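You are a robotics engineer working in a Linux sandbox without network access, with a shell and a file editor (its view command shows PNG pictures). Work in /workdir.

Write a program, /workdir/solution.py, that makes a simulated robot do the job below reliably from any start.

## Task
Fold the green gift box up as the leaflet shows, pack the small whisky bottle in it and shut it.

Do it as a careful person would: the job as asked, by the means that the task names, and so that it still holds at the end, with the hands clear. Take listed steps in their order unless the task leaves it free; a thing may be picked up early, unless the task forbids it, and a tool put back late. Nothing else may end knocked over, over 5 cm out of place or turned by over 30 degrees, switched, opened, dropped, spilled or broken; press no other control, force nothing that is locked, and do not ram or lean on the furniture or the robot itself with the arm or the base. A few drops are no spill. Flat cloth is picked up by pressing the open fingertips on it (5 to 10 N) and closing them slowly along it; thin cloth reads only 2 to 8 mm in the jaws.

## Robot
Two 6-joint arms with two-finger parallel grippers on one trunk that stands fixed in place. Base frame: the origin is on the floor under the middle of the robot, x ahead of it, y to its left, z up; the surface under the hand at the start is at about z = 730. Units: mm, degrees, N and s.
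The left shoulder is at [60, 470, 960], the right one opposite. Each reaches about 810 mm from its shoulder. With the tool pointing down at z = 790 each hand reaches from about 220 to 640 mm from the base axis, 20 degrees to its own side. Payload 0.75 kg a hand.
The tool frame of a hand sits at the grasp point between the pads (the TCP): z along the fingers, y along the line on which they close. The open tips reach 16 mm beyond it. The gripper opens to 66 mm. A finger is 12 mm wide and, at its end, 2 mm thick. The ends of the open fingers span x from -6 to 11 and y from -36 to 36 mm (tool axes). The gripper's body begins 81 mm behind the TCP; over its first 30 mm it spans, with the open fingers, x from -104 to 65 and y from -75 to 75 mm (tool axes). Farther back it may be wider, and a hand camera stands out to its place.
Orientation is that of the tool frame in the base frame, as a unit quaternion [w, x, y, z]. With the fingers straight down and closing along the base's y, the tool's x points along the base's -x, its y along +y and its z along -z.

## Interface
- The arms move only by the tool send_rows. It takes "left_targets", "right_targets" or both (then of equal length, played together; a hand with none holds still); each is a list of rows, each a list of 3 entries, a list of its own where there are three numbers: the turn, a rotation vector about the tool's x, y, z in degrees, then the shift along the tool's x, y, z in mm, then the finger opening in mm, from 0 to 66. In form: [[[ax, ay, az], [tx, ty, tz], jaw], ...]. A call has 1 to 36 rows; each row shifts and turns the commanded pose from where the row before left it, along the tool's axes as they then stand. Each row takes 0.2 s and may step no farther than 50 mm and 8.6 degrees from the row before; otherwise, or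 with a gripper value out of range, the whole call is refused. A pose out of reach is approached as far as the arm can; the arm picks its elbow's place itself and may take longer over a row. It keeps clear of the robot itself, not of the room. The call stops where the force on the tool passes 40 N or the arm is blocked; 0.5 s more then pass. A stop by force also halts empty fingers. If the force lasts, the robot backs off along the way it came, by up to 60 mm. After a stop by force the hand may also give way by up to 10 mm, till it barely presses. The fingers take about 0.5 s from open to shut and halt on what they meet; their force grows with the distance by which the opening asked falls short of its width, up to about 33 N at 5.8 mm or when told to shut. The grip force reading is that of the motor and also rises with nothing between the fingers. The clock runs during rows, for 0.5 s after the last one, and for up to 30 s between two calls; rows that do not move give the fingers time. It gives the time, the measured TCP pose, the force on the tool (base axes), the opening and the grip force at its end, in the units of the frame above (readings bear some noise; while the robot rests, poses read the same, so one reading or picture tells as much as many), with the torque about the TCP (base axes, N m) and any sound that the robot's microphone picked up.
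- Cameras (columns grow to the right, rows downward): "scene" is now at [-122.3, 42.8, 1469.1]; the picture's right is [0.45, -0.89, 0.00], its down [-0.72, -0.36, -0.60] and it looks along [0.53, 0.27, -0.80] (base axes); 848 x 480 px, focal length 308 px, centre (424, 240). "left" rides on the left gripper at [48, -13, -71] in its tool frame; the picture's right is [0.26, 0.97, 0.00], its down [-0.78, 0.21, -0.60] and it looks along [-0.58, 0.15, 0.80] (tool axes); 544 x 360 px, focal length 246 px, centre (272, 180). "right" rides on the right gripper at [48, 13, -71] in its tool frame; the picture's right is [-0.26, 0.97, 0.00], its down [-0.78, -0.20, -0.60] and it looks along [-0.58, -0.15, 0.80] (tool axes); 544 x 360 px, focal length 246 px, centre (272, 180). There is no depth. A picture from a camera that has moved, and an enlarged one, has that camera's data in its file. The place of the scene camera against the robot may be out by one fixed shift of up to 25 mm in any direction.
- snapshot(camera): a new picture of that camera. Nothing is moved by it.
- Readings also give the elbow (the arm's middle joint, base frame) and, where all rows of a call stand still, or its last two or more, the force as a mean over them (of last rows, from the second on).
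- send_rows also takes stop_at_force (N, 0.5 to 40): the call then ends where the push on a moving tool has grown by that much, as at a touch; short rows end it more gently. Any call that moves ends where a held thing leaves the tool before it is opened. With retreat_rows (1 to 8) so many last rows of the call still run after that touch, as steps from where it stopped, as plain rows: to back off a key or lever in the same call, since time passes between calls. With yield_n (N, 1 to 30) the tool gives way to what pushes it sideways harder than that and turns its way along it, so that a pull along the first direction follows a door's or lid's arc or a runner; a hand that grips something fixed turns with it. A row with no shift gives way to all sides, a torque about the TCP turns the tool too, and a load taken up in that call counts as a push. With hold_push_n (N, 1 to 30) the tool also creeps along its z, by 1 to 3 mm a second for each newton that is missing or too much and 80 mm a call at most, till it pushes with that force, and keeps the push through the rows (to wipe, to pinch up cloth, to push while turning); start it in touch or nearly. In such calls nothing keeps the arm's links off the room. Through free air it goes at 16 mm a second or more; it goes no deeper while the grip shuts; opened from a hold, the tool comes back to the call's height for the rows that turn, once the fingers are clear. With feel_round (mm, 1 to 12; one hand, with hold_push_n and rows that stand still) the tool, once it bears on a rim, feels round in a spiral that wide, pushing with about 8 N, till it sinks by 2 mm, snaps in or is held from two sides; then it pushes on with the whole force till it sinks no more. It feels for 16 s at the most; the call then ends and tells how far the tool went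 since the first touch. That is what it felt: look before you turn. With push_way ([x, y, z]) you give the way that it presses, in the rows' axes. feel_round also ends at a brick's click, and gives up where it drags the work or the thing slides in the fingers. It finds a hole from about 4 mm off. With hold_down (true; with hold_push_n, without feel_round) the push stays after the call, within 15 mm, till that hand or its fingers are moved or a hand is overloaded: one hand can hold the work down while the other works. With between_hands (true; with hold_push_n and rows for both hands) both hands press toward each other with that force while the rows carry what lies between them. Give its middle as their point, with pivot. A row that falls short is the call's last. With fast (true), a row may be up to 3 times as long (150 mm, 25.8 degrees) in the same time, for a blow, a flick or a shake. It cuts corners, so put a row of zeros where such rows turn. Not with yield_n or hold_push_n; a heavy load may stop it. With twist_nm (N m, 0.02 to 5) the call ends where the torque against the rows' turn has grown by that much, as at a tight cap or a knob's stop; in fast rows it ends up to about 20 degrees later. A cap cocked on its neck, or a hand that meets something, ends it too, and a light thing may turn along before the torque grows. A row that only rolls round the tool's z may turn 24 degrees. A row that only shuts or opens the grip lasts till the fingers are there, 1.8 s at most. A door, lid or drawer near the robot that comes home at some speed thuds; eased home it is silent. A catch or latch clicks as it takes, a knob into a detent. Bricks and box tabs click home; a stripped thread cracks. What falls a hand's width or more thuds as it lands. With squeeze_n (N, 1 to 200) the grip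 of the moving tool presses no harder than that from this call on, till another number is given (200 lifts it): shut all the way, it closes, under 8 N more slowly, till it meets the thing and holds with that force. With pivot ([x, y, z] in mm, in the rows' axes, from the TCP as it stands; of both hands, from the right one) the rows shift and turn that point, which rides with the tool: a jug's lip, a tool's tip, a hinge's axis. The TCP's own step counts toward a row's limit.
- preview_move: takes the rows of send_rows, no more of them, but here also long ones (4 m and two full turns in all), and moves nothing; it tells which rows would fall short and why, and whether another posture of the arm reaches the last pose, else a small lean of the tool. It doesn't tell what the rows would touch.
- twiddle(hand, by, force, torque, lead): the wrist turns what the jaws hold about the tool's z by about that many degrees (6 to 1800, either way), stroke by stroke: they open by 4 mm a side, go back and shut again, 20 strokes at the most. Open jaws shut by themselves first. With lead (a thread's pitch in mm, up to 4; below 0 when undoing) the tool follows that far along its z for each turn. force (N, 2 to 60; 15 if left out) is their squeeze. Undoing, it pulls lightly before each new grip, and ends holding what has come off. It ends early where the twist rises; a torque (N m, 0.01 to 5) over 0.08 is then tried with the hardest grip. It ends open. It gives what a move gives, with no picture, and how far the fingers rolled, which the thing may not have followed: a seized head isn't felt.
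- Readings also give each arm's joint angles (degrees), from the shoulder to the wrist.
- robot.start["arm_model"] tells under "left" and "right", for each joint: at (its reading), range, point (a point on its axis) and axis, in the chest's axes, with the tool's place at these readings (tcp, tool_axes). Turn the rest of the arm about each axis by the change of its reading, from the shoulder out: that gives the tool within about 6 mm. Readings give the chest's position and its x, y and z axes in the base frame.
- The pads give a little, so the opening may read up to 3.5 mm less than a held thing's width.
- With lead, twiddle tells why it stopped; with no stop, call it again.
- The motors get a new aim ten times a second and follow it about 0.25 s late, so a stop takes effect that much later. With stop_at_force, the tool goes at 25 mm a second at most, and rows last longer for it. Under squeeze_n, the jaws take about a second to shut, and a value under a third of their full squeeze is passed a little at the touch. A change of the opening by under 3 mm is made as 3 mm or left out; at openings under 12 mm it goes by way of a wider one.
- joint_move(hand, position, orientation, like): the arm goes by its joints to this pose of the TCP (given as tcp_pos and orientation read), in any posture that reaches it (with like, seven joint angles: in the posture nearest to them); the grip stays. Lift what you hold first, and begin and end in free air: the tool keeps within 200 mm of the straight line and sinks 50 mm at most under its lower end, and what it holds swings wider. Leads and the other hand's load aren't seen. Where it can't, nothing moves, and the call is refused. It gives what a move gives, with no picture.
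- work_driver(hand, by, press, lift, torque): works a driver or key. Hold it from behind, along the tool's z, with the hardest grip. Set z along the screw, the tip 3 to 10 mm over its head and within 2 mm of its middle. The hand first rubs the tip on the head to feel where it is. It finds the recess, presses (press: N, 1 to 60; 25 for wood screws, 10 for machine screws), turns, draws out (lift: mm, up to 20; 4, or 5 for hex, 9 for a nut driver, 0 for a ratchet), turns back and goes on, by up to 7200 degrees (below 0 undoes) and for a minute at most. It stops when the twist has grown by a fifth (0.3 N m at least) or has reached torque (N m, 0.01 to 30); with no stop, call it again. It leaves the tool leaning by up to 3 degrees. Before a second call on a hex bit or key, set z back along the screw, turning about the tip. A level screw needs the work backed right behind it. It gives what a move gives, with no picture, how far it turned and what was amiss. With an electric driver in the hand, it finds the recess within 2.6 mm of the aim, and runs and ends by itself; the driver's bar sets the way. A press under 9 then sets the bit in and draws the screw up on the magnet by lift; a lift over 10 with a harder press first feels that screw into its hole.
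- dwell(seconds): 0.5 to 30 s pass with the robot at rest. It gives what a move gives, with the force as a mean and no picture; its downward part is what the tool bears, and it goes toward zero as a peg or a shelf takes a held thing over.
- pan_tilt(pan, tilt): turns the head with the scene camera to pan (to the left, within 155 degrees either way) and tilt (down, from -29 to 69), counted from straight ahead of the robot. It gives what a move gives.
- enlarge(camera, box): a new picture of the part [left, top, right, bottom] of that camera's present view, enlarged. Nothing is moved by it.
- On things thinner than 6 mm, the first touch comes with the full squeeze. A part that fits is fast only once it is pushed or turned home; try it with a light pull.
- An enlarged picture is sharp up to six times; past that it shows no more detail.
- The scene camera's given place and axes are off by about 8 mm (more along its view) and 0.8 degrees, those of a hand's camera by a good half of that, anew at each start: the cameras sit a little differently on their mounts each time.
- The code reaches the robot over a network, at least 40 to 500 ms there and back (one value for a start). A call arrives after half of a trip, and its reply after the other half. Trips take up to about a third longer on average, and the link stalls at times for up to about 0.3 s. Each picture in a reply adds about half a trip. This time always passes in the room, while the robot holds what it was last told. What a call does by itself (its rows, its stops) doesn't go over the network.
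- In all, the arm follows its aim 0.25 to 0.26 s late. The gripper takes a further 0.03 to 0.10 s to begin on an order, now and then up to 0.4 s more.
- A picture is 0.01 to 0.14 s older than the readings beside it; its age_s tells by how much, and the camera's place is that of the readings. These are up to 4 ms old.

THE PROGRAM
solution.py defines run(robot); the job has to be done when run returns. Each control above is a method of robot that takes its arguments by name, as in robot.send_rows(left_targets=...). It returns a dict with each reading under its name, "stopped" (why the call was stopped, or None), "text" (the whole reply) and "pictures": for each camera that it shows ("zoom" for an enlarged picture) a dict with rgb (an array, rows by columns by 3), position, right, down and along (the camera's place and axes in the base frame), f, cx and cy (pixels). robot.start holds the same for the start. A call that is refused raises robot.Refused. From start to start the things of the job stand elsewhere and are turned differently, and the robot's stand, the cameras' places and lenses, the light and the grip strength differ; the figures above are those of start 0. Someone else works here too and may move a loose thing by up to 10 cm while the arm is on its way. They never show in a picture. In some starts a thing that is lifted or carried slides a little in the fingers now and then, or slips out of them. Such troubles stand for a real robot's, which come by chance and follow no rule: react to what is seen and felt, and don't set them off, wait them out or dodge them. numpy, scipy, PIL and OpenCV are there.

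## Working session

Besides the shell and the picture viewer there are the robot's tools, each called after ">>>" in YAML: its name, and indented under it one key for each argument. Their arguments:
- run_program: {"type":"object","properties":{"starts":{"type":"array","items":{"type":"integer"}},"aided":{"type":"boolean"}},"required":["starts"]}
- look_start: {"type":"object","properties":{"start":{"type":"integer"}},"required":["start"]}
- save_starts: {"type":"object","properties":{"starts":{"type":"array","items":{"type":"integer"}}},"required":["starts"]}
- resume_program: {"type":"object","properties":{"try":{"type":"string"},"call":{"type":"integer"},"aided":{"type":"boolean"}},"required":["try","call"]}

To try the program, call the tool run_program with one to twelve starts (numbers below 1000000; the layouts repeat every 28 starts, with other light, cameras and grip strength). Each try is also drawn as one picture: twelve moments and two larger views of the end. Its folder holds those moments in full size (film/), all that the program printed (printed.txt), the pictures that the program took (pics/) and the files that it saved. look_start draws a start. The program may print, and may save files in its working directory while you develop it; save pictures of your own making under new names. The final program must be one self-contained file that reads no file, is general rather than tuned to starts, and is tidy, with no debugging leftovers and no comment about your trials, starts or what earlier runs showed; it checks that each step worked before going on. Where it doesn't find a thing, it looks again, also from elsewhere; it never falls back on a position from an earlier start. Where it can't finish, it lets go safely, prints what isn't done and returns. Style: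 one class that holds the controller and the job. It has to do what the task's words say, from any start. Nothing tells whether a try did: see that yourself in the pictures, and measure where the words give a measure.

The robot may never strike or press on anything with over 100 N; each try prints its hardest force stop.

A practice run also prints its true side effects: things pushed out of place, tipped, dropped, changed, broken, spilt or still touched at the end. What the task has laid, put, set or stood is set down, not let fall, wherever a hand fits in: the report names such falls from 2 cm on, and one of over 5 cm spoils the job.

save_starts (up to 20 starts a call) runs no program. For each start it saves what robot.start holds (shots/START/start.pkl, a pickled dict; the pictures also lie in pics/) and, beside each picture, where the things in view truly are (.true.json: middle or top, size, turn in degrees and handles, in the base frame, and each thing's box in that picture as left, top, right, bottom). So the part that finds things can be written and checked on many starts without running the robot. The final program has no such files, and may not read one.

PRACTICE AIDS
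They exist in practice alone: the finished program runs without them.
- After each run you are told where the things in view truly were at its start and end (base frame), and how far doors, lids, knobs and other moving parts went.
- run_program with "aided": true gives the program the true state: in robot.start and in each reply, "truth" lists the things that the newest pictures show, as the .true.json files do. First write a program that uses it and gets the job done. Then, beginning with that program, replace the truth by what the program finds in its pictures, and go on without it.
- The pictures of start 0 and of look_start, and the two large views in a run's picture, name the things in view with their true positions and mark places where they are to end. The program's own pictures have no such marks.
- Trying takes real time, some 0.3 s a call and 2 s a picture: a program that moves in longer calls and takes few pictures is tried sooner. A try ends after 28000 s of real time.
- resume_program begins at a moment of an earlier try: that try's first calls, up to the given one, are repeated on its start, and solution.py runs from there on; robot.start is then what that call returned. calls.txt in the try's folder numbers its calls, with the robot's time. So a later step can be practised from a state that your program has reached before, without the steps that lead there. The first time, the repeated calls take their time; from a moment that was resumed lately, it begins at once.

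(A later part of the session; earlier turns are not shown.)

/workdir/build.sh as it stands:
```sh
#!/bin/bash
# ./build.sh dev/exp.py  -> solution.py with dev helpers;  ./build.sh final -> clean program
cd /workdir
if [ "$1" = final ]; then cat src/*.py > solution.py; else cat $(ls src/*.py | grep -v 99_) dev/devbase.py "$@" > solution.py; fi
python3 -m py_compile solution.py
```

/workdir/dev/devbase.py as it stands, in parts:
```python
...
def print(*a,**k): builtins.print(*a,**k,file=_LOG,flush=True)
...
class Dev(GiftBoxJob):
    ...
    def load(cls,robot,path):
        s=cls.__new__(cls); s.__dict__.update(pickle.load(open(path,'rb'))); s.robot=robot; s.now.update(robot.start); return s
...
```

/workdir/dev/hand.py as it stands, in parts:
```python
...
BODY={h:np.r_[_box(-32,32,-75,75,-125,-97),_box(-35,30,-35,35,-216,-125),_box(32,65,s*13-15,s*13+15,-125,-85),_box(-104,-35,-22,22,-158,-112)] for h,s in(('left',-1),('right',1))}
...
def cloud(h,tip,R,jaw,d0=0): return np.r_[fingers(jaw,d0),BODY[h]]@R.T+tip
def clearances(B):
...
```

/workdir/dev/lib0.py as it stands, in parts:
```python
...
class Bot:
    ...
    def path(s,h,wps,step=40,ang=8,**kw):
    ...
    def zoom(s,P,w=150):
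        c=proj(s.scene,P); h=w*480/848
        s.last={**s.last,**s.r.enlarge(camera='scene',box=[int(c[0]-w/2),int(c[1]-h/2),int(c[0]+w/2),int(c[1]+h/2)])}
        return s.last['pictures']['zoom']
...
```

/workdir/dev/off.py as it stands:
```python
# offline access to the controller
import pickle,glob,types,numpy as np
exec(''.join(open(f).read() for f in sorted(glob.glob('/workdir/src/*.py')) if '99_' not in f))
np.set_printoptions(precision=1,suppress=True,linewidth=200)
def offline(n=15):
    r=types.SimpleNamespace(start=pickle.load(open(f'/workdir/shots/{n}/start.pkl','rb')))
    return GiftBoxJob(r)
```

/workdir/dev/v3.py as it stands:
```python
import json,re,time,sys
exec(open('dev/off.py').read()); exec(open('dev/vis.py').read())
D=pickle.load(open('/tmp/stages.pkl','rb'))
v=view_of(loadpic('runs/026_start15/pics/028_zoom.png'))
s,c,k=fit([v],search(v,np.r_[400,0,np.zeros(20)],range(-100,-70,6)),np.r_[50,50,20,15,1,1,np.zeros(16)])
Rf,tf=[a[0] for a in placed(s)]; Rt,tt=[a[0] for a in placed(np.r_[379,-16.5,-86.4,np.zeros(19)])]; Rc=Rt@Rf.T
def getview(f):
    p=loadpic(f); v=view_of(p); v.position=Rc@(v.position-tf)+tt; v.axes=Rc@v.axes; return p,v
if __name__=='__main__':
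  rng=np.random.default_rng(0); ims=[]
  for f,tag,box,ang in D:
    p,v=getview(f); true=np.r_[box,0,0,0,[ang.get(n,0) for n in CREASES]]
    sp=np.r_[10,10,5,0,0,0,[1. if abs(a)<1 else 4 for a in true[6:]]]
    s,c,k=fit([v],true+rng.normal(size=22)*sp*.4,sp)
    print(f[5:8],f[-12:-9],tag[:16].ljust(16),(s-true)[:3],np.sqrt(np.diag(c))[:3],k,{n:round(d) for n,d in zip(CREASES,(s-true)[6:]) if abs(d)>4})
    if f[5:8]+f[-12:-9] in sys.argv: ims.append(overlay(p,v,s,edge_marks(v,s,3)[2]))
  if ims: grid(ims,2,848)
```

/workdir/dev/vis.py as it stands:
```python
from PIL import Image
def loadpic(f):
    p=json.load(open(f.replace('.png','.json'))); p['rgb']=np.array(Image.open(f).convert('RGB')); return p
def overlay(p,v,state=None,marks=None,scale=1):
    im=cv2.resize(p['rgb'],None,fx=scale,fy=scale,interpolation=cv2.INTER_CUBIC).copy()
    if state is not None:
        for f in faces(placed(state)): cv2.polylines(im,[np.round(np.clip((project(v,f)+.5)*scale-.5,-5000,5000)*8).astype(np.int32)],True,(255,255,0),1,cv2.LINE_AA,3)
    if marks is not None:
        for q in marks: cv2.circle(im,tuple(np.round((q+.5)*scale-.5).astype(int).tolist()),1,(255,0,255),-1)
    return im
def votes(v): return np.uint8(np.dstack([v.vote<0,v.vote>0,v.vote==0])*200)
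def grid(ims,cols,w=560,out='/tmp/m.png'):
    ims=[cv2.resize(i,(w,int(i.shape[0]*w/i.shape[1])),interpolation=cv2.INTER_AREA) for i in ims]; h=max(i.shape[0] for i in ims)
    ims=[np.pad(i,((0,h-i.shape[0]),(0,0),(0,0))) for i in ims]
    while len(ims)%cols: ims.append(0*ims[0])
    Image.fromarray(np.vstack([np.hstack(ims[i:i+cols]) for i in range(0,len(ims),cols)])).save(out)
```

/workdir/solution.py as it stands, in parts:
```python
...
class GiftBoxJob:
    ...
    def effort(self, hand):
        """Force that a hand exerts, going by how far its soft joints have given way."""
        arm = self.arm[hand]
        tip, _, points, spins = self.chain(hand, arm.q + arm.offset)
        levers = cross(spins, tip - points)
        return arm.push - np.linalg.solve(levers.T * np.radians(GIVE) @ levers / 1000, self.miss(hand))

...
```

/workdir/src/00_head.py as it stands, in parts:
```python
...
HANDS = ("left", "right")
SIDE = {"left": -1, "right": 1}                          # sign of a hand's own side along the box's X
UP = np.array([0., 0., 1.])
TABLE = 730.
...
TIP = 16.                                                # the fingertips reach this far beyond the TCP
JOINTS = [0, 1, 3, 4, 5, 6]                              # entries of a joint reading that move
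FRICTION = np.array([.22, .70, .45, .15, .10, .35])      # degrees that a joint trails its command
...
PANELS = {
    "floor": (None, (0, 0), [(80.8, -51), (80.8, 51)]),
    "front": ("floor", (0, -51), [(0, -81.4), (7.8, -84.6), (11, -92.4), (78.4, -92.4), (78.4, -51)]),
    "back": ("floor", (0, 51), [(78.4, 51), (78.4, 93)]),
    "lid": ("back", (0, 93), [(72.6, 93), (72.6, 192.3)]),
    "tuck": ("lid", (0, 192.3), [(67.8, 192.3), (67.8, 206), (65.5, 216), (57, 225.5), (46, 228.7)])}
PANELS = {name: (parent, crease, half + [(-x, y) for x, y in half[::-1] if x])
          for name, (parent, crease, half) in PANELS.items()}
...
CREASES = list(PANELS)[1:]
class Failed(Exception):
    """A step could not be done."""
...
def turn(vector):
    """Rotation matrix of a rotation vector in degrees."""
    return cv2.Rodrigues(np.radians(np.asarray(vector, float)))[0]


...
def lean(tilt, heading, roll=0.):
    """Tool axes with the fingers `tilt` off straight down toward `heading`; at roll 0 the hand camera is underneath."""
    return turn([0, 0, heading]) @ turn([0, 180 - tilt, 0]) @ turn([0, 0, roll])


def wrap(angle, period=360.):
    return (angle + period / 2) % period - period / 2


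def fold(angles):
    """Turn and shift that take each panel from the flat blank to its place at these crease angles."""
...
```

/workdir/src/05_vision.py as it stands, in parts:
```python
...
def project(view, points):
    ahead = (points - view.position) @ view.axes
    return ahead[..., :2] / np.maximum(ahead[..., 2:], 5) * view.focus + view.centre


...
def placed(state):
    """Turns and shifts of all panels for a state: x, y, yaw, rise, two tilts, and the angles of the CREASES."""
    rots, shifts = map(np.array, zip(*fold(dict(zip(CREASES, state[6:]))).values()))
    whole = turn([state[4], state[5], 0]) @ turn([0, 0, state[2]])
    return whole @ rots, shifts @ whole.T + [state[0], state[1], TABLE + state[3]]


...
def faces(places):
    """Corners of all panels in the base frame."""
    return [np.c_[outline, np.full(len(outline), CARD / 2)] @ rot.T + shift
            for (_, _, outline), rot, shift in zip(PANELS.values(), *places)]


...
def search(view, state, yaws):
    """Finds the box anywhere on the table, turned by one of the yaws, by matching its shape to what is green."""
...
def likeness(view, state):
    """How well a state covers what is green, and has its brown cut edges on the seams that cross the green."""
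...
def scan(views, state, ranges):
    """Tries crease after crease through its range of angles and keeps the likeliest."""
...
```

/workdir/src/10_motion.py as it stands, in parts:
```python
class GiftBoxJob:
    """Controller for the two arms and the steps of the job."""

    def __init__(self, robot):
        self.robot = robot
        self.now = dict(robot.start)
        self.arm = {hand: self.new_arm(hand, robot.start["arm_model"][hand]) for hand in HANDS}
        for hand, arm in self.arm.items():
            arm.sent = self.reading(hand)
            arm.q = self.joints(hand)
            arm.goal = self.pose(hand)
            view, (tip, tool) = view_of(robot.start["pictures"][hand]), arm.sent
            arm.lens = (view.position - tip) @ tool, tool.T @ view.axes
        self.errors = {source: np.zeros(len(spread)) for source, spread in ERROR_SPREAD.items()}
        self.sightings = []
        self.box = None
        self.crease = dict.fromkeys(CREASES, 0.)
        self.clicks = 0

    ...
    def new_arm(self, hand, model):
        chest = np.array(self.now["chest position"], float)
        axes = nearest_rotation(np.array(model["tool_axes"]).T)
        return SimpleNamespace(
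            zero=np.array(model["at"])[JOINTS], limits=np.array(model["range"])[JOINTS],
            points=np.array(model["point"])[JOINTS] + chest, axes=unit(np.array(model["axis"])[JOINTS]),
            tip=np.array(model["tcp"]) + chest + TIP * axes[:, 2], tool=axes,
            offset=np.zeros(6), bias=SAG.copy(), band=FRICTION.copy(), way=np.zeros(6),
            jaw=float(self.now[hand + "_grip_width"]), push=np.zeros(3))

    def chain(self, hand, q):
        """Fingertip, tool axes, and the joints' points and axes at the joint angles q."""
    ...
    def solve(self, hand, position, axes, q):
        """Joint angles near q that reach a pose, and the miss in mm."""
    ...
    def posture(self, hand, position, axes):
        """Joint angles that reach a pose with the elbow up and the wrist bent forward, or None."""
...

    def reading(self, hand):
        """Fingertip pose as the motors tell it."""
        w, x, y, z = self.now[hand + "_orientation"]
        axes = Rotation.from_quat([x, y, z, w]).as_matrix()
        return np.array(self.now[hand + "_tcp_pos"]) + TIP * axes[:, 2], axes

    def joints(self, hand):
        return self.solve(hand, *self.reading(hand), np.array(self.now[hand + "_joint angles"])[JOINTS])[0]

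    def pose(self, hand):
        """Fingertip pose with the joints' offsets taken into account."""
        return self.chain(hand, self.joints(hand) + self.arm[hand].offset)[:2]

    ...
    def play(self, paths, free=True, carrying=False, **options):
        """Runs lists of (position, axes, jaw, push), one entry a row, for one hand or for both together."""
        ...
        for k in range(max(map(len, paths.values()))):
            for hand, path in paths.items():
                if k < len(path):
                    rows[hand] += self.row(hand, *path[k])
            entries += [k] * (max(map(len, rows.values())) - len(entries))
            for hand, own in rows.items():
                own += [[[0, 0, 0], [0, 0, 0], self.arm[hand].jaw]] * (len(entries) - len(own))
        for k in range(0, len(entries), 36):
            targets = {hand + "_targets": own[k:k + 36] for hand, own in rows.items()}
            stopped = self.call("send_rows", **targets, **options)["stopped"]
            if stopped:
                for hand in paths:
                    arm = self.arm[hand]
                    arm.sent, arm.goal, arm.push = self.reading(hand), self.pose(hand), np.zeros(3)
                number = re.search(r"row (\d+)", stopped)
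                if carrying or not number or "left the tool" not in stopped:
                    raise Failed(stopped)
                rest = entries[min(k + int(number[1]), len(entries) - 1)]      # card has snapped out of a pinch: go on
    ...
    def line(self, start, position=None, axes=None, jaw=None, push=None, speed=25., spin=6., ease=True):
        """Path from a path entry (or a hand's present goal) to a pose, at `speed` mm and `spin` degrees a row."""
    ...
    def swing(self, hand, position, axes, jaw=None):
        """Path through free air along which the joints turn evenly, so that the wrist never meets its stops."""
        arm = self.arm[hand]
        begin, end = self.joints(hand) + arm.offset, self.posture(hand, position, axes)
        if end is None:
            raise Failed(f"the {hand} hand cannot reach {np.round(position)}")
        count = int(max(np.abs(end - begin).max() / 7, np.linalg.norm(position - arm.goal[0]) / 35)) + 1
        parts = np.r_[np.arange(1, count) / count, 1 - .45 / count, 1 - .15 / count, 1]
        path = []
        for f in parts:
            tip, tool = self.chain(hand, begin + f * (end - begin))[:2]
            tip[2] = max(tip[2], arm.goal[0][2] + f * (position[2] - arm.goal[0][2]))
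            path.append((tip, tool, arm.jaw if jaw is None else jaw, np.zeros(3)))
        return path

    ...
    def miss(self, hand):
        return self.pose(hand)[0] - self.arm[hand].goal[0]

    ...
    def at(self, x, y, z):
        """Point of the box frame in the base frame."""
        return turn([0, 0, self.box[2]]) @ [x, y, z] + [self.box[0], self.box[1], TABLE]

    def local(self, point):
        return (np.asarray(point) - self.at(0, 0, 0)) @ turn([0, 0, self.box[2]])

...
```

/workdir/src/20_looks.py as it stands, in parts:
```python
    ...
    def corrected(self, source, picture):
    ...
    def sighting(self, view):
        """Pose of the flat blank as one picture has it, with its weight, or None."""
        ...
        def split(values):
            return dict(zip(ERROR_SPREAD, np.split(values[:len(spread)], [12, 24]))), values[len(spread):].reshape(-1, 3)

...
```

```bash
cd /workdir && cat > /tmp/a.py <<'E'
__name__='x'
exec(open('dev/v3.py').read())
import pickle
print([ (n,[round(pickle.load(open(f'shots/{n}/start.pkl','rb'))[h+'_tcp_pos'][k]) for h in HANDS for k in (0,1,2)]) for n in range(0,28)])
p,v=getview('runs/042_start15/pics/482_zoom.png'); b=[d for d in D if '042_start15/pics/482' in d[0]][0][2]
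X,Y=np.meshgrid(np.arange(-80,80,.2),np.arange(45,-45,-.2)); P=np.dstack([X,Y,0*X+16])@turn([0,0,b[2]]).T+[b[0],b[1],730]
im=cv2.remap(p['rgb'],project(v,P).astype('f4'),None,cv2.INTER_CUBIC)
for x in range(0,800,50): cv2.line(im,(x,215),(x,235),(255,255,255))
ims=[im]
for f in sorted(glob.glob('runs/00[56]_start*/pics/*zoom.png'))[:3]: ims.append(loadpic(f)['rgb'])
for n in (4,11): 
    s=pickle.load(open(f'shots/{n}/start.pkl','rb')); ims.append(s['pictures']['left']['rgb'])
grid(ims,2,800)
E
python3 /tmp/a.py
```

```text
[(0, [332, 122, 1021, 406, -209, 988]), (1, [346, 71, 997, 446, -308, 957]), (2, [351, 30, 968, 440, -294, 965]), (3, [369, 195, 966, 347, -50, 956]), (4, [340, 96, 1005, 340, -243, 1048]), (5, [349, 57, 1011, 352, -224, 983]), (6, [422, 248, 1005, 337, -102, 1005]), (7, [351, 41, 1023, 353, -318, 1041]), (8, [313, 165, 1047, 337, -102, 975]), (9, [382, 246, 1026, 283, -47, 934]), (10, [349, 45, 1009, 380, -279, 974]), (11, [484, 347, 975, 279, -73, 1037]), (12, [370, 193, 1012, 363, -206, 1034]), (13, [350, 230, 997, 276, -83, 1061]), (14, [333, 710, 1055, 387, -154, 975]), (15, [384, 228, 989, 338, -98, 1004]), (16, [331, 123, 991, 366, -199, 987]), (17, [338, 104, 984, 418, -237, 980]), (18, [416, 401, 957, 344, -69, 1009]), (19, [329, 130, 1048, 447, -294, 995]), (20, [352, 224, 992, 327, -134, 1043]), (21, [289, 7, 1060, 354, -344, 1060]), (22, [467, 324, 958, 285, -43, 1037]), (23, [281, 70, 1044, 376, -179, 957]), (24, [345, 75, 990, 376, -242, 1034]), (25, [378, 176, 956, 276, -84, 1044]), (26, [330, 128, 1037, 339, -244, 1038]), (27, [373, 654, 1029, 353, -278, 1040])]
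```

View /tmp/m.png

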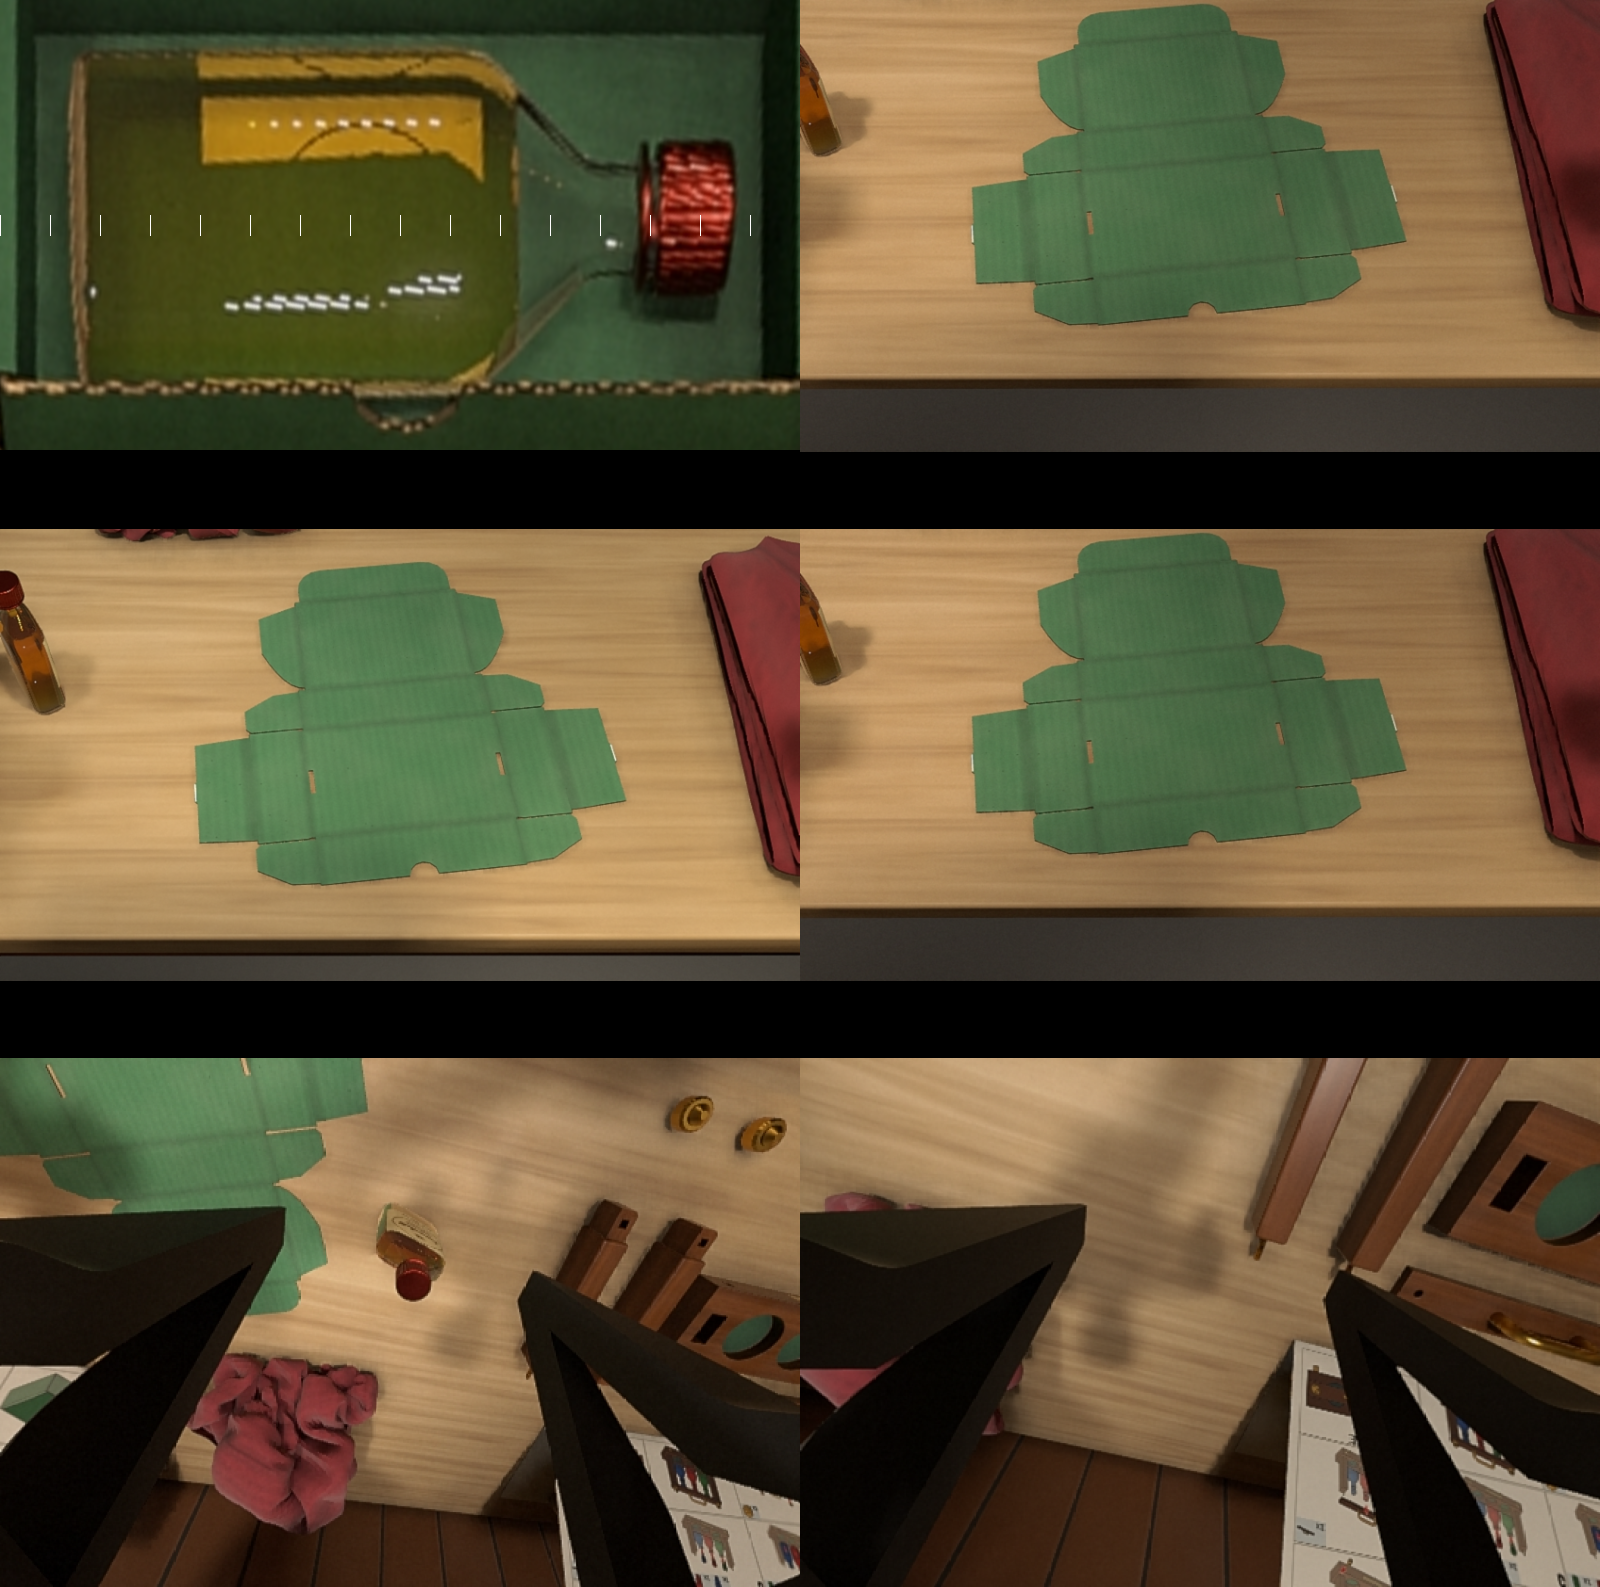

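```bash
cd /workdir && cat >> src/20_looks.py <<'E'

    def look(self, source, middle=None, width=232):
        """New picture of a camera; that of the scene camera is enlarged round a point, if one is given."""
        if middle is None:
            return self.corrected(source, self.call("snapshot", camera=source)["pictures"][source])
        size = np.array([width, width * 480 // 848])
        corner = np.clip(project(self.overview, middle) - size / 2, 0, [848, 480] - size).astype(int)
        box = [*corner.tolist(), *(corner + size).tolist()]
        return self.corrected(source, self.call("enlarge", camera=source, box=box)["pictures"]["zoom"])

    def look_at_box(self):
        corners = np.concatenate(faces(placed(self.state())))
        return self.look("scene", (corners.min(axis=0) + corners.max(axis=0)) / 2)

    def locate(self, ranges=None, hands=()):
        """Finds where the box stands, and the angles of the creases that `ranges` names; gives how far it has moved."""
        ranges, before = ranges or {}, self.box
        spread = np.r_[12, 12, 6, 0, 0, 0, [8. if name in ranges else 1. for name in CREASES]]
        for attempt in range(3):
            if attempt == 2 or before is None:
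                self.overview = self.look("scene")
                self.box = np.array([400., 0., 0.]) if self.box is None else self.box
                self.box = search(self.overview, self.state(), range(-180, 180, 6))[:3]
            views = [self.look_at_box()] + [self.look(hand) for hand in (HANDS if attempt else hands)]
            near = fit(views, self.state(), spread)[0]
            anywhere = fit(views, search(views[0], self.state(), self.box[2] + np.arange(-30, 31, 5)), spread)[0]
            state = anywhere if likeness(views[0], anywhere) > likeness(views[0], near) + 400 else near
            state = scan(views, scan(views, state, ranges), ranges)
            state, covariance, agreeing = fit(views, state, np.r_[spread[:6], np.sqrt(spread[6:])], (8, 5, 3, 3))
            moved = np.linalg.norm(state[:2] - self.box[:2])
            self.box, self.seen = state[:3], views[0]
            if agreeing > 90 and np.diag(covariance)[:3].max() < 1.5 and moved < 40:
                self.crease.update({name: state[6 + CREASES.index(name)] for name in ranges})
                return 0. if before is None else np.linalg.norm((self.box - before)[:2]) + 2 * abs(wrap(self.box[2] - before[2]))
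        self.box = before
        raise Failed("the box is not to be seen")

    def stand_aside(self, *hands):
        self.play({hand: self.swing(hand, np.array([330., -390. * SIDE[hand], TABLE + 290]), lean(5, 30 * SIDE[hand]), 66.)
                   for hand in hands})

    def calibrate(self, height):
        """Has every camera look at the flat blank, the hands from several sides, and works out the errors of the readings."""
        for _ in range(3):
            batch = [self.sighting(self.seen)]
            for hand, side in SIDE.items():
                for tilt, heading, roll in ((45, 120, 180), (45, 120, 90), (30, 0, 135), (45, 30, -90), (20, 0, 45)):
                    axes = lean(tilt, heading * side, roll * side)
                    sight = axes @ turn([0, -20, 0]) @ UP
                    tip = self.at(0, 42, 0) - axes @ self.arm[hand].lens[0]
                    tip += sight * (TABLE + height - tip[2]) / sight[2]
                    for part in np.arange(0, 1, .1):
                        position = tip + part * ([370, -150 * side, tip[2]] - tip)
                        if position[0] > 300 and self.roomy(hand, position, axes):
                            self.play({hand: self.swing(hand, position, axes, 66.)})
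                            batch.append(self.sighting(self.look(hand)))
                            break
                self.stand_aside(hand)
            batch = [seen for seen in batch if seen]
            if self.locate() < 1.5 and all(sum(seen.source == hand for seen in batch) > 2 for hand in HANDS):
                self.sightings.append((self.box, batch))
                self.adjust()
                self.overview = self.look("scene")
                return
        raise Failed("the hands' cameras do not see the blank lie still")
E
python3 - <<'E'
s=open('src/10_motion.py').read()
s=s.replace('''    def reading(self, hand):''','''    def roomy(self, hand, position, axes):
        """Whether a pose can be reached with some play left in every joint."""
        q, arm = self.posture(hand, position, axes), self.arm[hand]
        return (q is not None and (q > arm.limits[:, 0] + 3).all() and (q < arm.limits[:, 1] - 3).all()
                and np.linalg.norm(position - 216 * axes[:, 2] - arm.points[1]) < 588)

    def reading(self, hand):''')
s=s.replace('''        path = []
        for f in parts:
            tip, tool = self.chain(hand, begin + f * (end - begin))[:2]
            tip[2] = max(tip[2], arm.goal[0][2] + f * (position[2] - arm.goal[0][2]))
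''','''        path, first, last = [], arm.goal[0][2] + (HULL @ arm.goal[1][2]).min(), position[2] + (HULL @ axes[2]).min()
        for f in parts:
            tip, tool = self.chain(hand, begin + f * (end - begin))[:2]
            tip[2] = max(tip[2], first + f * (last - first) - (HULL @ tool[2]).min())
''')
s=s.replace("        self.box = None\n","        self.box = self.overview = self.seen = None\n")
open('src/10_motion.py','w').write(s)
s=open('src/00_head.py').read()
s=s.replace('''JOINTS = ''','''HULL = np.array([(0, 0, 0), (-104, 0, -112), (65, 0, -85)] + [(x, y, -97) for x in (-32, 32) for y in (-75, 75)])
JOINTS = ''',1)
open('src/00_head.py','w').write(s)
E
cat > dev/devbase.py <<'E'


import pickle, builtins, time
np.set_printoptions(precision=1,suppress=True,linewidth=200)
_LOG=open('log.txt','w')
def print(*a,**k): builtins.print(*a,**k,file=_LOG,flush=True)
L,R='left','right'
def _name(t): return t['name'][15:].replace(' wall top',' top').replace(' wall','').replace(' lid wing',' wing').replace(' flap','')
def _short(n): return n if ' ' not in n else ''.join(w[0] for w in n.split())
class Dev(GiftBoxJob):
    ncall=0; shift=np.zeros(3); _old={}
    def call(s,control,**a):
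        r=super().call(control,**a); s.ncall+=1
        for l in r.get('text','').split('\n'):
            if any(w in l for w in('sound','click','thud','short','heard','crack','slid','clear')): print('  !!',s.ncall,l[:160])
        if r.get('stopped'): print('  !! stopped',s.ncall,r['stopped'][:160])
        return r
    def angles(s): return {_name(t):t['now'] for t in s.now.get('truth',[]) if 'now' in t and 'gift' in t['name']}
    def thing(s,word):
        for t in s.now.get('truth',[]):
            if t['name'].endswith(word): return (*t['centre'],t['yaw'],t['tilt'])
    def brief(s,*keys):
        o=s.angles(); old=s._old; s._old={**old,**o}
        return ' '.join(f'{_short(k)}={v:.0f}' for k,v in sorted(o.items()) if k in keys or abs(v-old.get(k,0))>2)
    def truepose(s):
        a=s.angles(); pl=fold(a); A=[];B=[]
        for t in s.now.get('truth',[]):
            if 'now' in t and 'gift' in t['name']:
                n=_name(t); p=PANELS[n][0]; ok=True
                while p!='floor': ok&=p in a; p=PANELS[p][0]
                if ok: A.append((pl[n][0]@[*PANELS[n][1],.8]+pl[n][1])[:2]); B.append(t['pivot'][:2])
        if len(A)<3: return np.full(3,np.nan)
        A=np.array(A)@[1,1j];B=np.array(B)@[1,1j]
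        y=np.angle(((B-B.mean())*(A-A.mean()).conj()).sum()); c=B.mean()-np.exp(1j*y)*A.mean()
        return np.array([c.real,c.imag,np.degrees(y)])
    def locate(s,ranges=None,hands=()):
        n=s.ncall; m=super().locate(ranges,hands); a=s.angles(); e=s.box-s.truepose(); e[2]=wrap(e[2])
        print(f'#{s.ncall} box',s.box,'err',e,*[f'{_short(k)}:{s.crease[k]:.0f}/{a.get(k,np.nan):.0f}' for k in ranges or()],'|',s.brief(),f'({s.ncall-n} looks)' if s.ncall-n>1+len(hands) else ''); return m
    def adjust(s):
        r=super().adjust(); print('cal',s.box,[len(b) for _,b in s.sightings],'rms',np.sqrt((r.fun[30:].reshape(-1,6)**2).mean(1)),*[e[:6].round(2).tolist() for e in s.errors.values()]); return r
    def peek(s,tag="",P=None,w=190):
        s.look('scene',s.at(0,0,30) if P is None else P,w); print(f'#{s.ncall}',tag,s.brief())
    def show(s,h,tag=''):
        R=turn([0,0,s.box[2]])
        print(f'#{s.ncall}',tag,h[0],'at',s.local(s.pose(h)[0]),'miss',s.miss(h)@R,'E',s.effort(h)@R,'w',s.now[h+'_grip_width'])
    def save(s,name):
        d={k:v for k,v in s.__dict__.items() if k not in('robot',)}; d['now']={k:v for k,v in s.now.items() if k!='pictures'}
        for k in('overview','seen'): d[k]=SimpleNamespace(**{a:b for a,b in vars(d[k]).items() if np.size(b[0] if isinstance(b,tuple) else b)<99})
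        pickle.dump(d,open(f'state_{name}.pkl','wb')); print('saved',name,'at call',s.ncall,'t',s.now.get('time'))
    @classmethod
    def load(cls,robot,path):
        s=cls.__new__(cls); s.__dict__.update(pickle.load(open(path,'rb'))); s.robot=robot; s.now.update(robot.start); return s
def quiet(j):
    j.call('pan_tilt',pan=-120,tilt=-20); j.call('snapshot',camera='scene')
E
cat > dev/dry.py <<'E'
# dry run of solution.py on a kinematic mock (vision stubbed); reports clearances.  usage: dry.py [-q] start... | runs/xxx/state_y.pkl
import sys,os,pickle,json,glob,numpy as np,builtins,types
from scipy.spatial.transform import Rotation as Rot
args=[a if a.isdigit() else os.path.abspath(a) for a in sys.argv[1:] if a[0]!='-']; QUIET='-q' in sys.argv
os.makedirs('/tmp/dry',exist_ok=True); src=open('/workdir/solution.py').read()
os.chdir('/tmp/dry'); G={'__name__':'sol'}; exec(compile(src,'solution.py','exec'),G)
sys.path.insert(0,'/workdir/dev'); from hand import *
import hand as HM
class Mock:
    class Refused(Exception): pass
    def __init__(s,arg):
        s.start=pickle.load(open(f'/workdir/shots/{arg if arg.isdigit() else int(arg.split("_start")[1].split("/")[0])%28}/start.pkl','rb')); s.bottle=None
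        if arg.isdigit():
            T=json.load(open(glob.glob(f'/workdir/shots/{arg}/pics/*scene.true.json')[0]))['things']; s.box=np.array([*T[0]['centre'][:2],T[0]['yaw']])
            s.bottle=[t for t in T if 'whisky' in t['name']][0]
        else:
            st=pickle.load(open(arg,'rb')); s.start.update(st['now'])
        s.r=dict(s.start); s.n=0; s.t=0; s.worst={}
        s.k=G['GiftBoxJob'].__new__(G['GiftBoxJob']); G['GiftBoxJob'].__init__(s.k,s)
        if not arg.isdigit():
            for h in s.k.arm: s.k.arm[h].sent=st['arm'][h].sent
        s.cmd={h:[a.sent[0]-16*a.sent[1][:,2],a.sent[1]] for h,a in s.k.arm.items()}; s.q={h:a.q for h,a in s.k.arm.items()}; s.jaw={h:s.r[h+'_grip_width'] for h in s.q}
    def rep(s,**k):
        s.n+=1; return {**s.r,'stopped':None,'text':'heard: click','pictures':{},**k}
    def send_rows(s,**a):
        nr=max(len(v) for k,v in a.items() if k.endswith('targets')); assert nr<=36; w={}; job=G.get('JOB')
        pl=G['fold'](job.crease); P=[]
        if job.box is not None:
            for n in G['PANELS']:
                o=np.array(G['PANELS'][n][2],float); o=np.concatenate([np.linspace(u,v,8) for u,v in zip(o,np.roll(o,1,0))]); o=np.concatenate([o.mean(0)+(o-o.mean(0))*f for f in (1,.8,.6,.4,.2)])
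                P.append(np.c_[o,0*o[:,0]]@pl[n][0].T+pl[n][1])
            tree=cKDTree(np.concatenate(P)@G['turn']([0,0,job.box[2]]).T+job.at(0,0,0))
        for i in range(nr):
            B={}
            for h in s.q:
                p,R=s.cmd[h]
                if h+'_targets' in a:
                    r=a[h+'_targets'][i]; assert np.linalg.norm(r[0])<=8.6 and np.linalg.norm(r[1])<=50 and 0<=r[2]<=66
                    p=p+R@r[1]; R=R@Rot.from_rotvec(np.radians(r[0])).as_matrix(); s.cmd[h]=[p,R]; s.jaw[h]=r[2]
                    s.q[h],m=s.k.solve(h,p+16*R[:,2],R,s.q[h]); w['reach '+h]=min(w.get('reach '+h,9),5-m if m>1 else 9)
                    x=Rot.from_matrix(R).as_quat(); q=s.q[h]
                    s.r.update({h+'_tcp_pos':p.tolist(),h+'_orientation':[x[3],*x[:3]],h+'_grip_width':r[2],h+'_joint angles':[*q[:2],0,*q[2:]]})
                tip,R,pts,_=s.k.chain(h,s.q[h]+job.arm[h].offset); tip[2]=max(tip[2],730)
                B[h]=(tip,R,s.jaw[h],pts)
            for h,(tip,R,jaw,_) in B.items():
                if len(P): w['box '+h]=min(w.get('box '+h,99),tree.query(BODY[h]@R.T+tip,distance_upper_bound=40)[0].min()-4)
                if s.bottle:
                    c=(cloud(h,tip,R,jaw)-s.bottle['centre'])@G['turn']([0,0,s.bottle['yaw']])
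                    w['bottle '+h]=min(w.get('bottle '+h,99),*[np.linalg.norm(np.maximum(np.abs(c-[0,0,z])-e,0),axis=1).min() for z,e in((-18,[29,14.5,48]),(48,[12,12,18]))])
                w['sing '+h]=min(w.get('sing '+h,99),abs(s.q[h][4]))
            for k,v in clearances(B).items(): w[k]=min(w.get(k,999),v)
        s.t+=nr*.2+.6
        bad={k:round(float(v)) for k,v in w.items() if v<8}
        f=sys._getframe(); names=[]
        while f: names.append(f.f_code.co_name); f=f.f_back
        names=[n for n in names if n not in('send_rows','call','play','go','run','<module>','settle','attempt','<lambda>','do')]
        if bad and not QUIET: builtins.print('call',s.n+1,names[::-1],bad)
        for k,v in w.items():
            if v<s.worst.get(k,(15,))[0]: s.worst[k]=(round(float(v)),names[-1] if names else '',s.n+1)
        return s.rep()
    def pan_tilt(s,**k): return s.rep()
    def snapshot(s,**k): return s.rep()
    def dwell(s,**k): return s.rep()
D=G['Dev']
def locate(s,*a,**k):
    if s.box is None: s.box=s.robot.box
    s.seen=s.overview=types.SimpleNamespace(source='scene'); s.robot.n+=1; return 0.
D.locate=locate; D.look=lambda s,source,*a,**k:(s.robot.rep(),types.SimpleNamespace(source=source))[1]; D.sighting=lambda s,v:v; D.adjust=lambda s:None; D.peek=lambda s,*a,**k:None
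if os.path.exists('/workdir/dev/stubs.py'): exec(open('/workdir/dev/stubs.py').read())
_row=G['GiftBoxJob'].row
def row(s,h,position,axes,jaw,push):
    G['JOB']=s; a=s.arm[h]; a.bias=a.bias*0; a.band=a.band*0; return _row(s,h,position,axes,jaw,push*0+1e-9*push)
G['GiftBoxJob'].row=row
for arg in args:
    m=Mock(arg)
    try: G['run'](m); print(arg[-22:],'ok: calls',m.n,'time',round(m.t),m.worst)
    except G['Failed'] as e: print(arg,'FAILED',e,m.n,m.worst)
E
cat > dev/e29.py <<'E'
def run(robot):
    j=Dev(robot); j.call('pan_tilt',pan=-5,tilt=55); j.stand_aside(L,R); j.locate(); j.calibrate(170); j.locate(); j.save('cal')
    t=[t for t in robot.start.get('truth',[]) if 'whisky' in t['name']] or [robot.bottle]
    c=np.array(t[0]['centre']); V=[]
    j.look('scene',c,142)
    ax=lean(0,-35); j.play({L:j.swing(L,np.r_[c[:2],900]-ax@[30,-8,0],ax,66.)}); j.look(L); print(j.thing('bottle'))
    j.stand_aside(L)
E
./build.sh dev/e29.py && time python3 dev/dry.py -q $(seq 0 27)
```

```text
0 ok: calls 33 time 76 {'reach left': (9, 'stand_aside', 2), 'reach right': (9, 'stand_aside', 2), 'bottle left': (13, 'calibrate', 6)}
1 ok: calls 33 time 77 {'reach left': (9, 'stand_aside', 2), 'reach right': (9, 'stand_aside', 2), 'sing right': (8, 'calibrate', 22)}
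2 ok: calls 33 time 77 {'reach left': (9, 'stand_aside', 2), 'reach right': (9, 'stand_aside', 2), 'sing right': (1, 'calibrate', 22)}
3 ok: calls 33 time 75 {'reach left': (9, 'stand_aside', 2), 'reach right': (9, 'stand_aside', 2)}
4 ok: calls 33 time 77 {'reach left': (9, 'stand_aside', 2), 'reach right': (9, 'stand_aside', 2), 'bottle left': (13, 'calibrate', 6)}
5 ok: calls 33 time 77 {'reach left': (9, 'stand_aside', 2), 'reach right': (9, 'stand_aside', 2), 'sing right': (9, 'calibrate', 22)}
6 ok: calls 32 time 74 {'reach left': (9, 'stand_aside', 2), 'reach right': (9, 'stand_aside', 2)}
7 ok: calls 33 time 78 {'reach left': (9, 'stand_aside', 2), 'reach right': (9, 'stand_aside', 2), 'sing right': (13, 'calibrate', 22)}
8 ok: calls 32 time 74 {'reach left': (9, 'stand_aside', 2), 'reach right': (9, 'stand_aside', 2)}
9 ok: calls 32 time 73 {'reach left': (9, 'stand_aside', 2), 'reach right': (9, 'stand_aside', 2)}
10 ok: calls 33 time 76 {'reach left': (9, 'stand_aside', 2), 'reach right': (9, 'stand_aside', 2), 'sing right': (0, 'calibrate', 22)}
11 ok: calls 32 time 73 {'reach left': (9, 'stand_aside', 2), 'reach right': (9, 'stand_aside', 2)}
12 ok: calls 33 time 76 {'reach left': (9, 'stand_aside', 2), 'reach right': (9, 'stand_aside', 2), 'bottle left': (13, 'calibrate', 6)}
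13 ok: calls 32 time 75 {'reach left': (9, 'stand_aside', 2), 'reach right': (9, 'stand_aside', 2)}
14 ok: calls 33 time 78 {'reach left': (9, 'stand_aside', 2), 'reach right': (9, 'stand_aside', 2), 'bottle left': (13, 'calibrate', 6)}
15 ok: calls 33 time 76 {'reach left': (9, 'stand_aside', 2), 'reach right': (9, 'stand_aside', 2)}
16 ok: calls 33 time 79 {'reach left': (9, 'stand_aside', 2), 'reach right': (9, 'stand_aside', 2), 'sing right': (10, 'calibrate', 22)}
17 ok: calls 33 time 77 {'reach left': (9, 'stand_aside', 2), 'reach right': (9, 'stand_aside', 2), 'bottle left': (13, 'calibrate', 6)}
18 ok: calls 33 time 76 {'reach left': (9, 'stand_aside', 2), 'reach right': (9, 'stand_aside', 2), 'bottle left': (14, 'calibrate', 6)}
19 ok: calls 33 time 77 {'reach left': (9, 'stand_aside', 2), 'reach right': (9, 'stand_aside', 2)}
20 ok: calls 33 time 76 {'reach left': (9, 'stand_aside', 2), 'reach right': (9, 'stand_aside', 2), 'bottle left': (13, 'calibrate', 6)}
21 ok: calls 34 time 79 {'reach left': (9, 'stand_aside', 2), 'reach right': (9, 'stand_aside', 2), 'sing right': (10, 'calibrate', 22)}
22 ok: calls 33 time 76 {'reach left': (9, 'stand_aside', 2), 'reach right': (9, 'stand_aside', 2)}
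23 ok: calls 33 time 78 {'reach left': (9, 'stand_aside', 2), 'reach right': (9, 'stand_aside', 2), 'sing right': (14, 'calibrate', 22)}
24 ok: calls 34 time 78 {'reach left': (9, 'stand_aside', 2), 'reach right': (9, 'stand_aside', 2), 'sing right': (10, 'calibrate', 22)}
25 ok: calls 32 time 74 {'reach left': (9, 'stand_aside', 2), 'reach right': (9, 'stand_aside', 2)}
26 ok: calls 33 time 76 {'reach left': (9, 'stand_aside', 2), 'reach right': (9, 'stand_aside', 2), 'sing right': (0, 'calibrate', 22)}
27 ok: calls 33 time 78 {'reach left': (9, 'stand_aside', 2), 'reach right': (9, 'stand_aside', 2), 'bottle left': (13, 'calibrate', 6), 'sing right': (12, 'calibrate', 22)}
real	0m34.028s
user	0m33.933s
sys	0m0.232s
```

```bash
cd /workdir && sed -i 's/((45, 120, 180), (45, 120, 90), (30, 0, 135), (45, 30, -90), (20, 0, 45))/((38, 120, 180), (40, 120, 90), (30, 0, 135), (38, 30, -90), (20, 0, 45))/' src/20_looks.py && python3 - <<'E'
s=open('src/10_motion.py').read()
s=s.replace("(q < arm.limits[:, 1] - 3).all()\n","(q < arm.limits[:, 1] - 3).all() and abs(q[4]) > 12\n")
open('src/10_motion.py','w').write(s)
s=open('dev/dry.py').read()
s=s.replace("5-m if m>1 else 9)","5-m if m>1 else 99)").replace("w.get('reach '+h,9)","w.get('reach '+h,99)").replace("s.worst.get(k,(15,))","s.worst.get(k,(LIM,))").replace("QUIET='-q' in sys.argv","QUIET='-q' in sys.argv; LIM=int(os.environ.get('LIM',15))")
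open('dev/dry.py','w').write(s)
E
sed -i 's/calibrate(170)/calibrate(190)/' dev/e29.py; ./build.sh dev/e29.py && LIM=40 python3 dev/dry.py -q 0 2 4 9 10 21 22 26 27
```

```text
0 ok: calls 33 time 71 {'bottle left': (37, 'calibrate', 6), 'sing left': (34, 'calibrate', 11), 'sing right': (27, 'calibrate', 22)}
2 ok: calls 33 time 73 {'sing right': (17, 'calibrate', 22)}
4 ok: calls 33 time 71 {'bottle left': (36, 'calibrate', 6), 'sing left': (36, 'calibrate', 11), 'sing right': (25, 'calibrate', 22)}
9 ok: calls 33 time 69 {'sing left': (28, 'calibrate', 10), 'sing right': (31, 'calibrate', 22)}
10 ok: calls 33 time 74 {'sing right': (18, 'calibrate', 22)}
21 ok: calls 33 time 75 {'sing right': (20, 'calibrate', 22)}
22 ok: calls 33 time 70 {'sing left': (26, 'calibrate', 10), 'sing right': (33, 'calibrate', 22)}
26 ok: calls 33 time 73 {'sing right': (16, 'calibrate', 22)}
27 ok: calls 33 time 72 {'bottle left': (37, 'calibrate', 6), 'sing left': (40, 'calibrate', 11), 'sing right': (19, 'calibrate', 22)}
```

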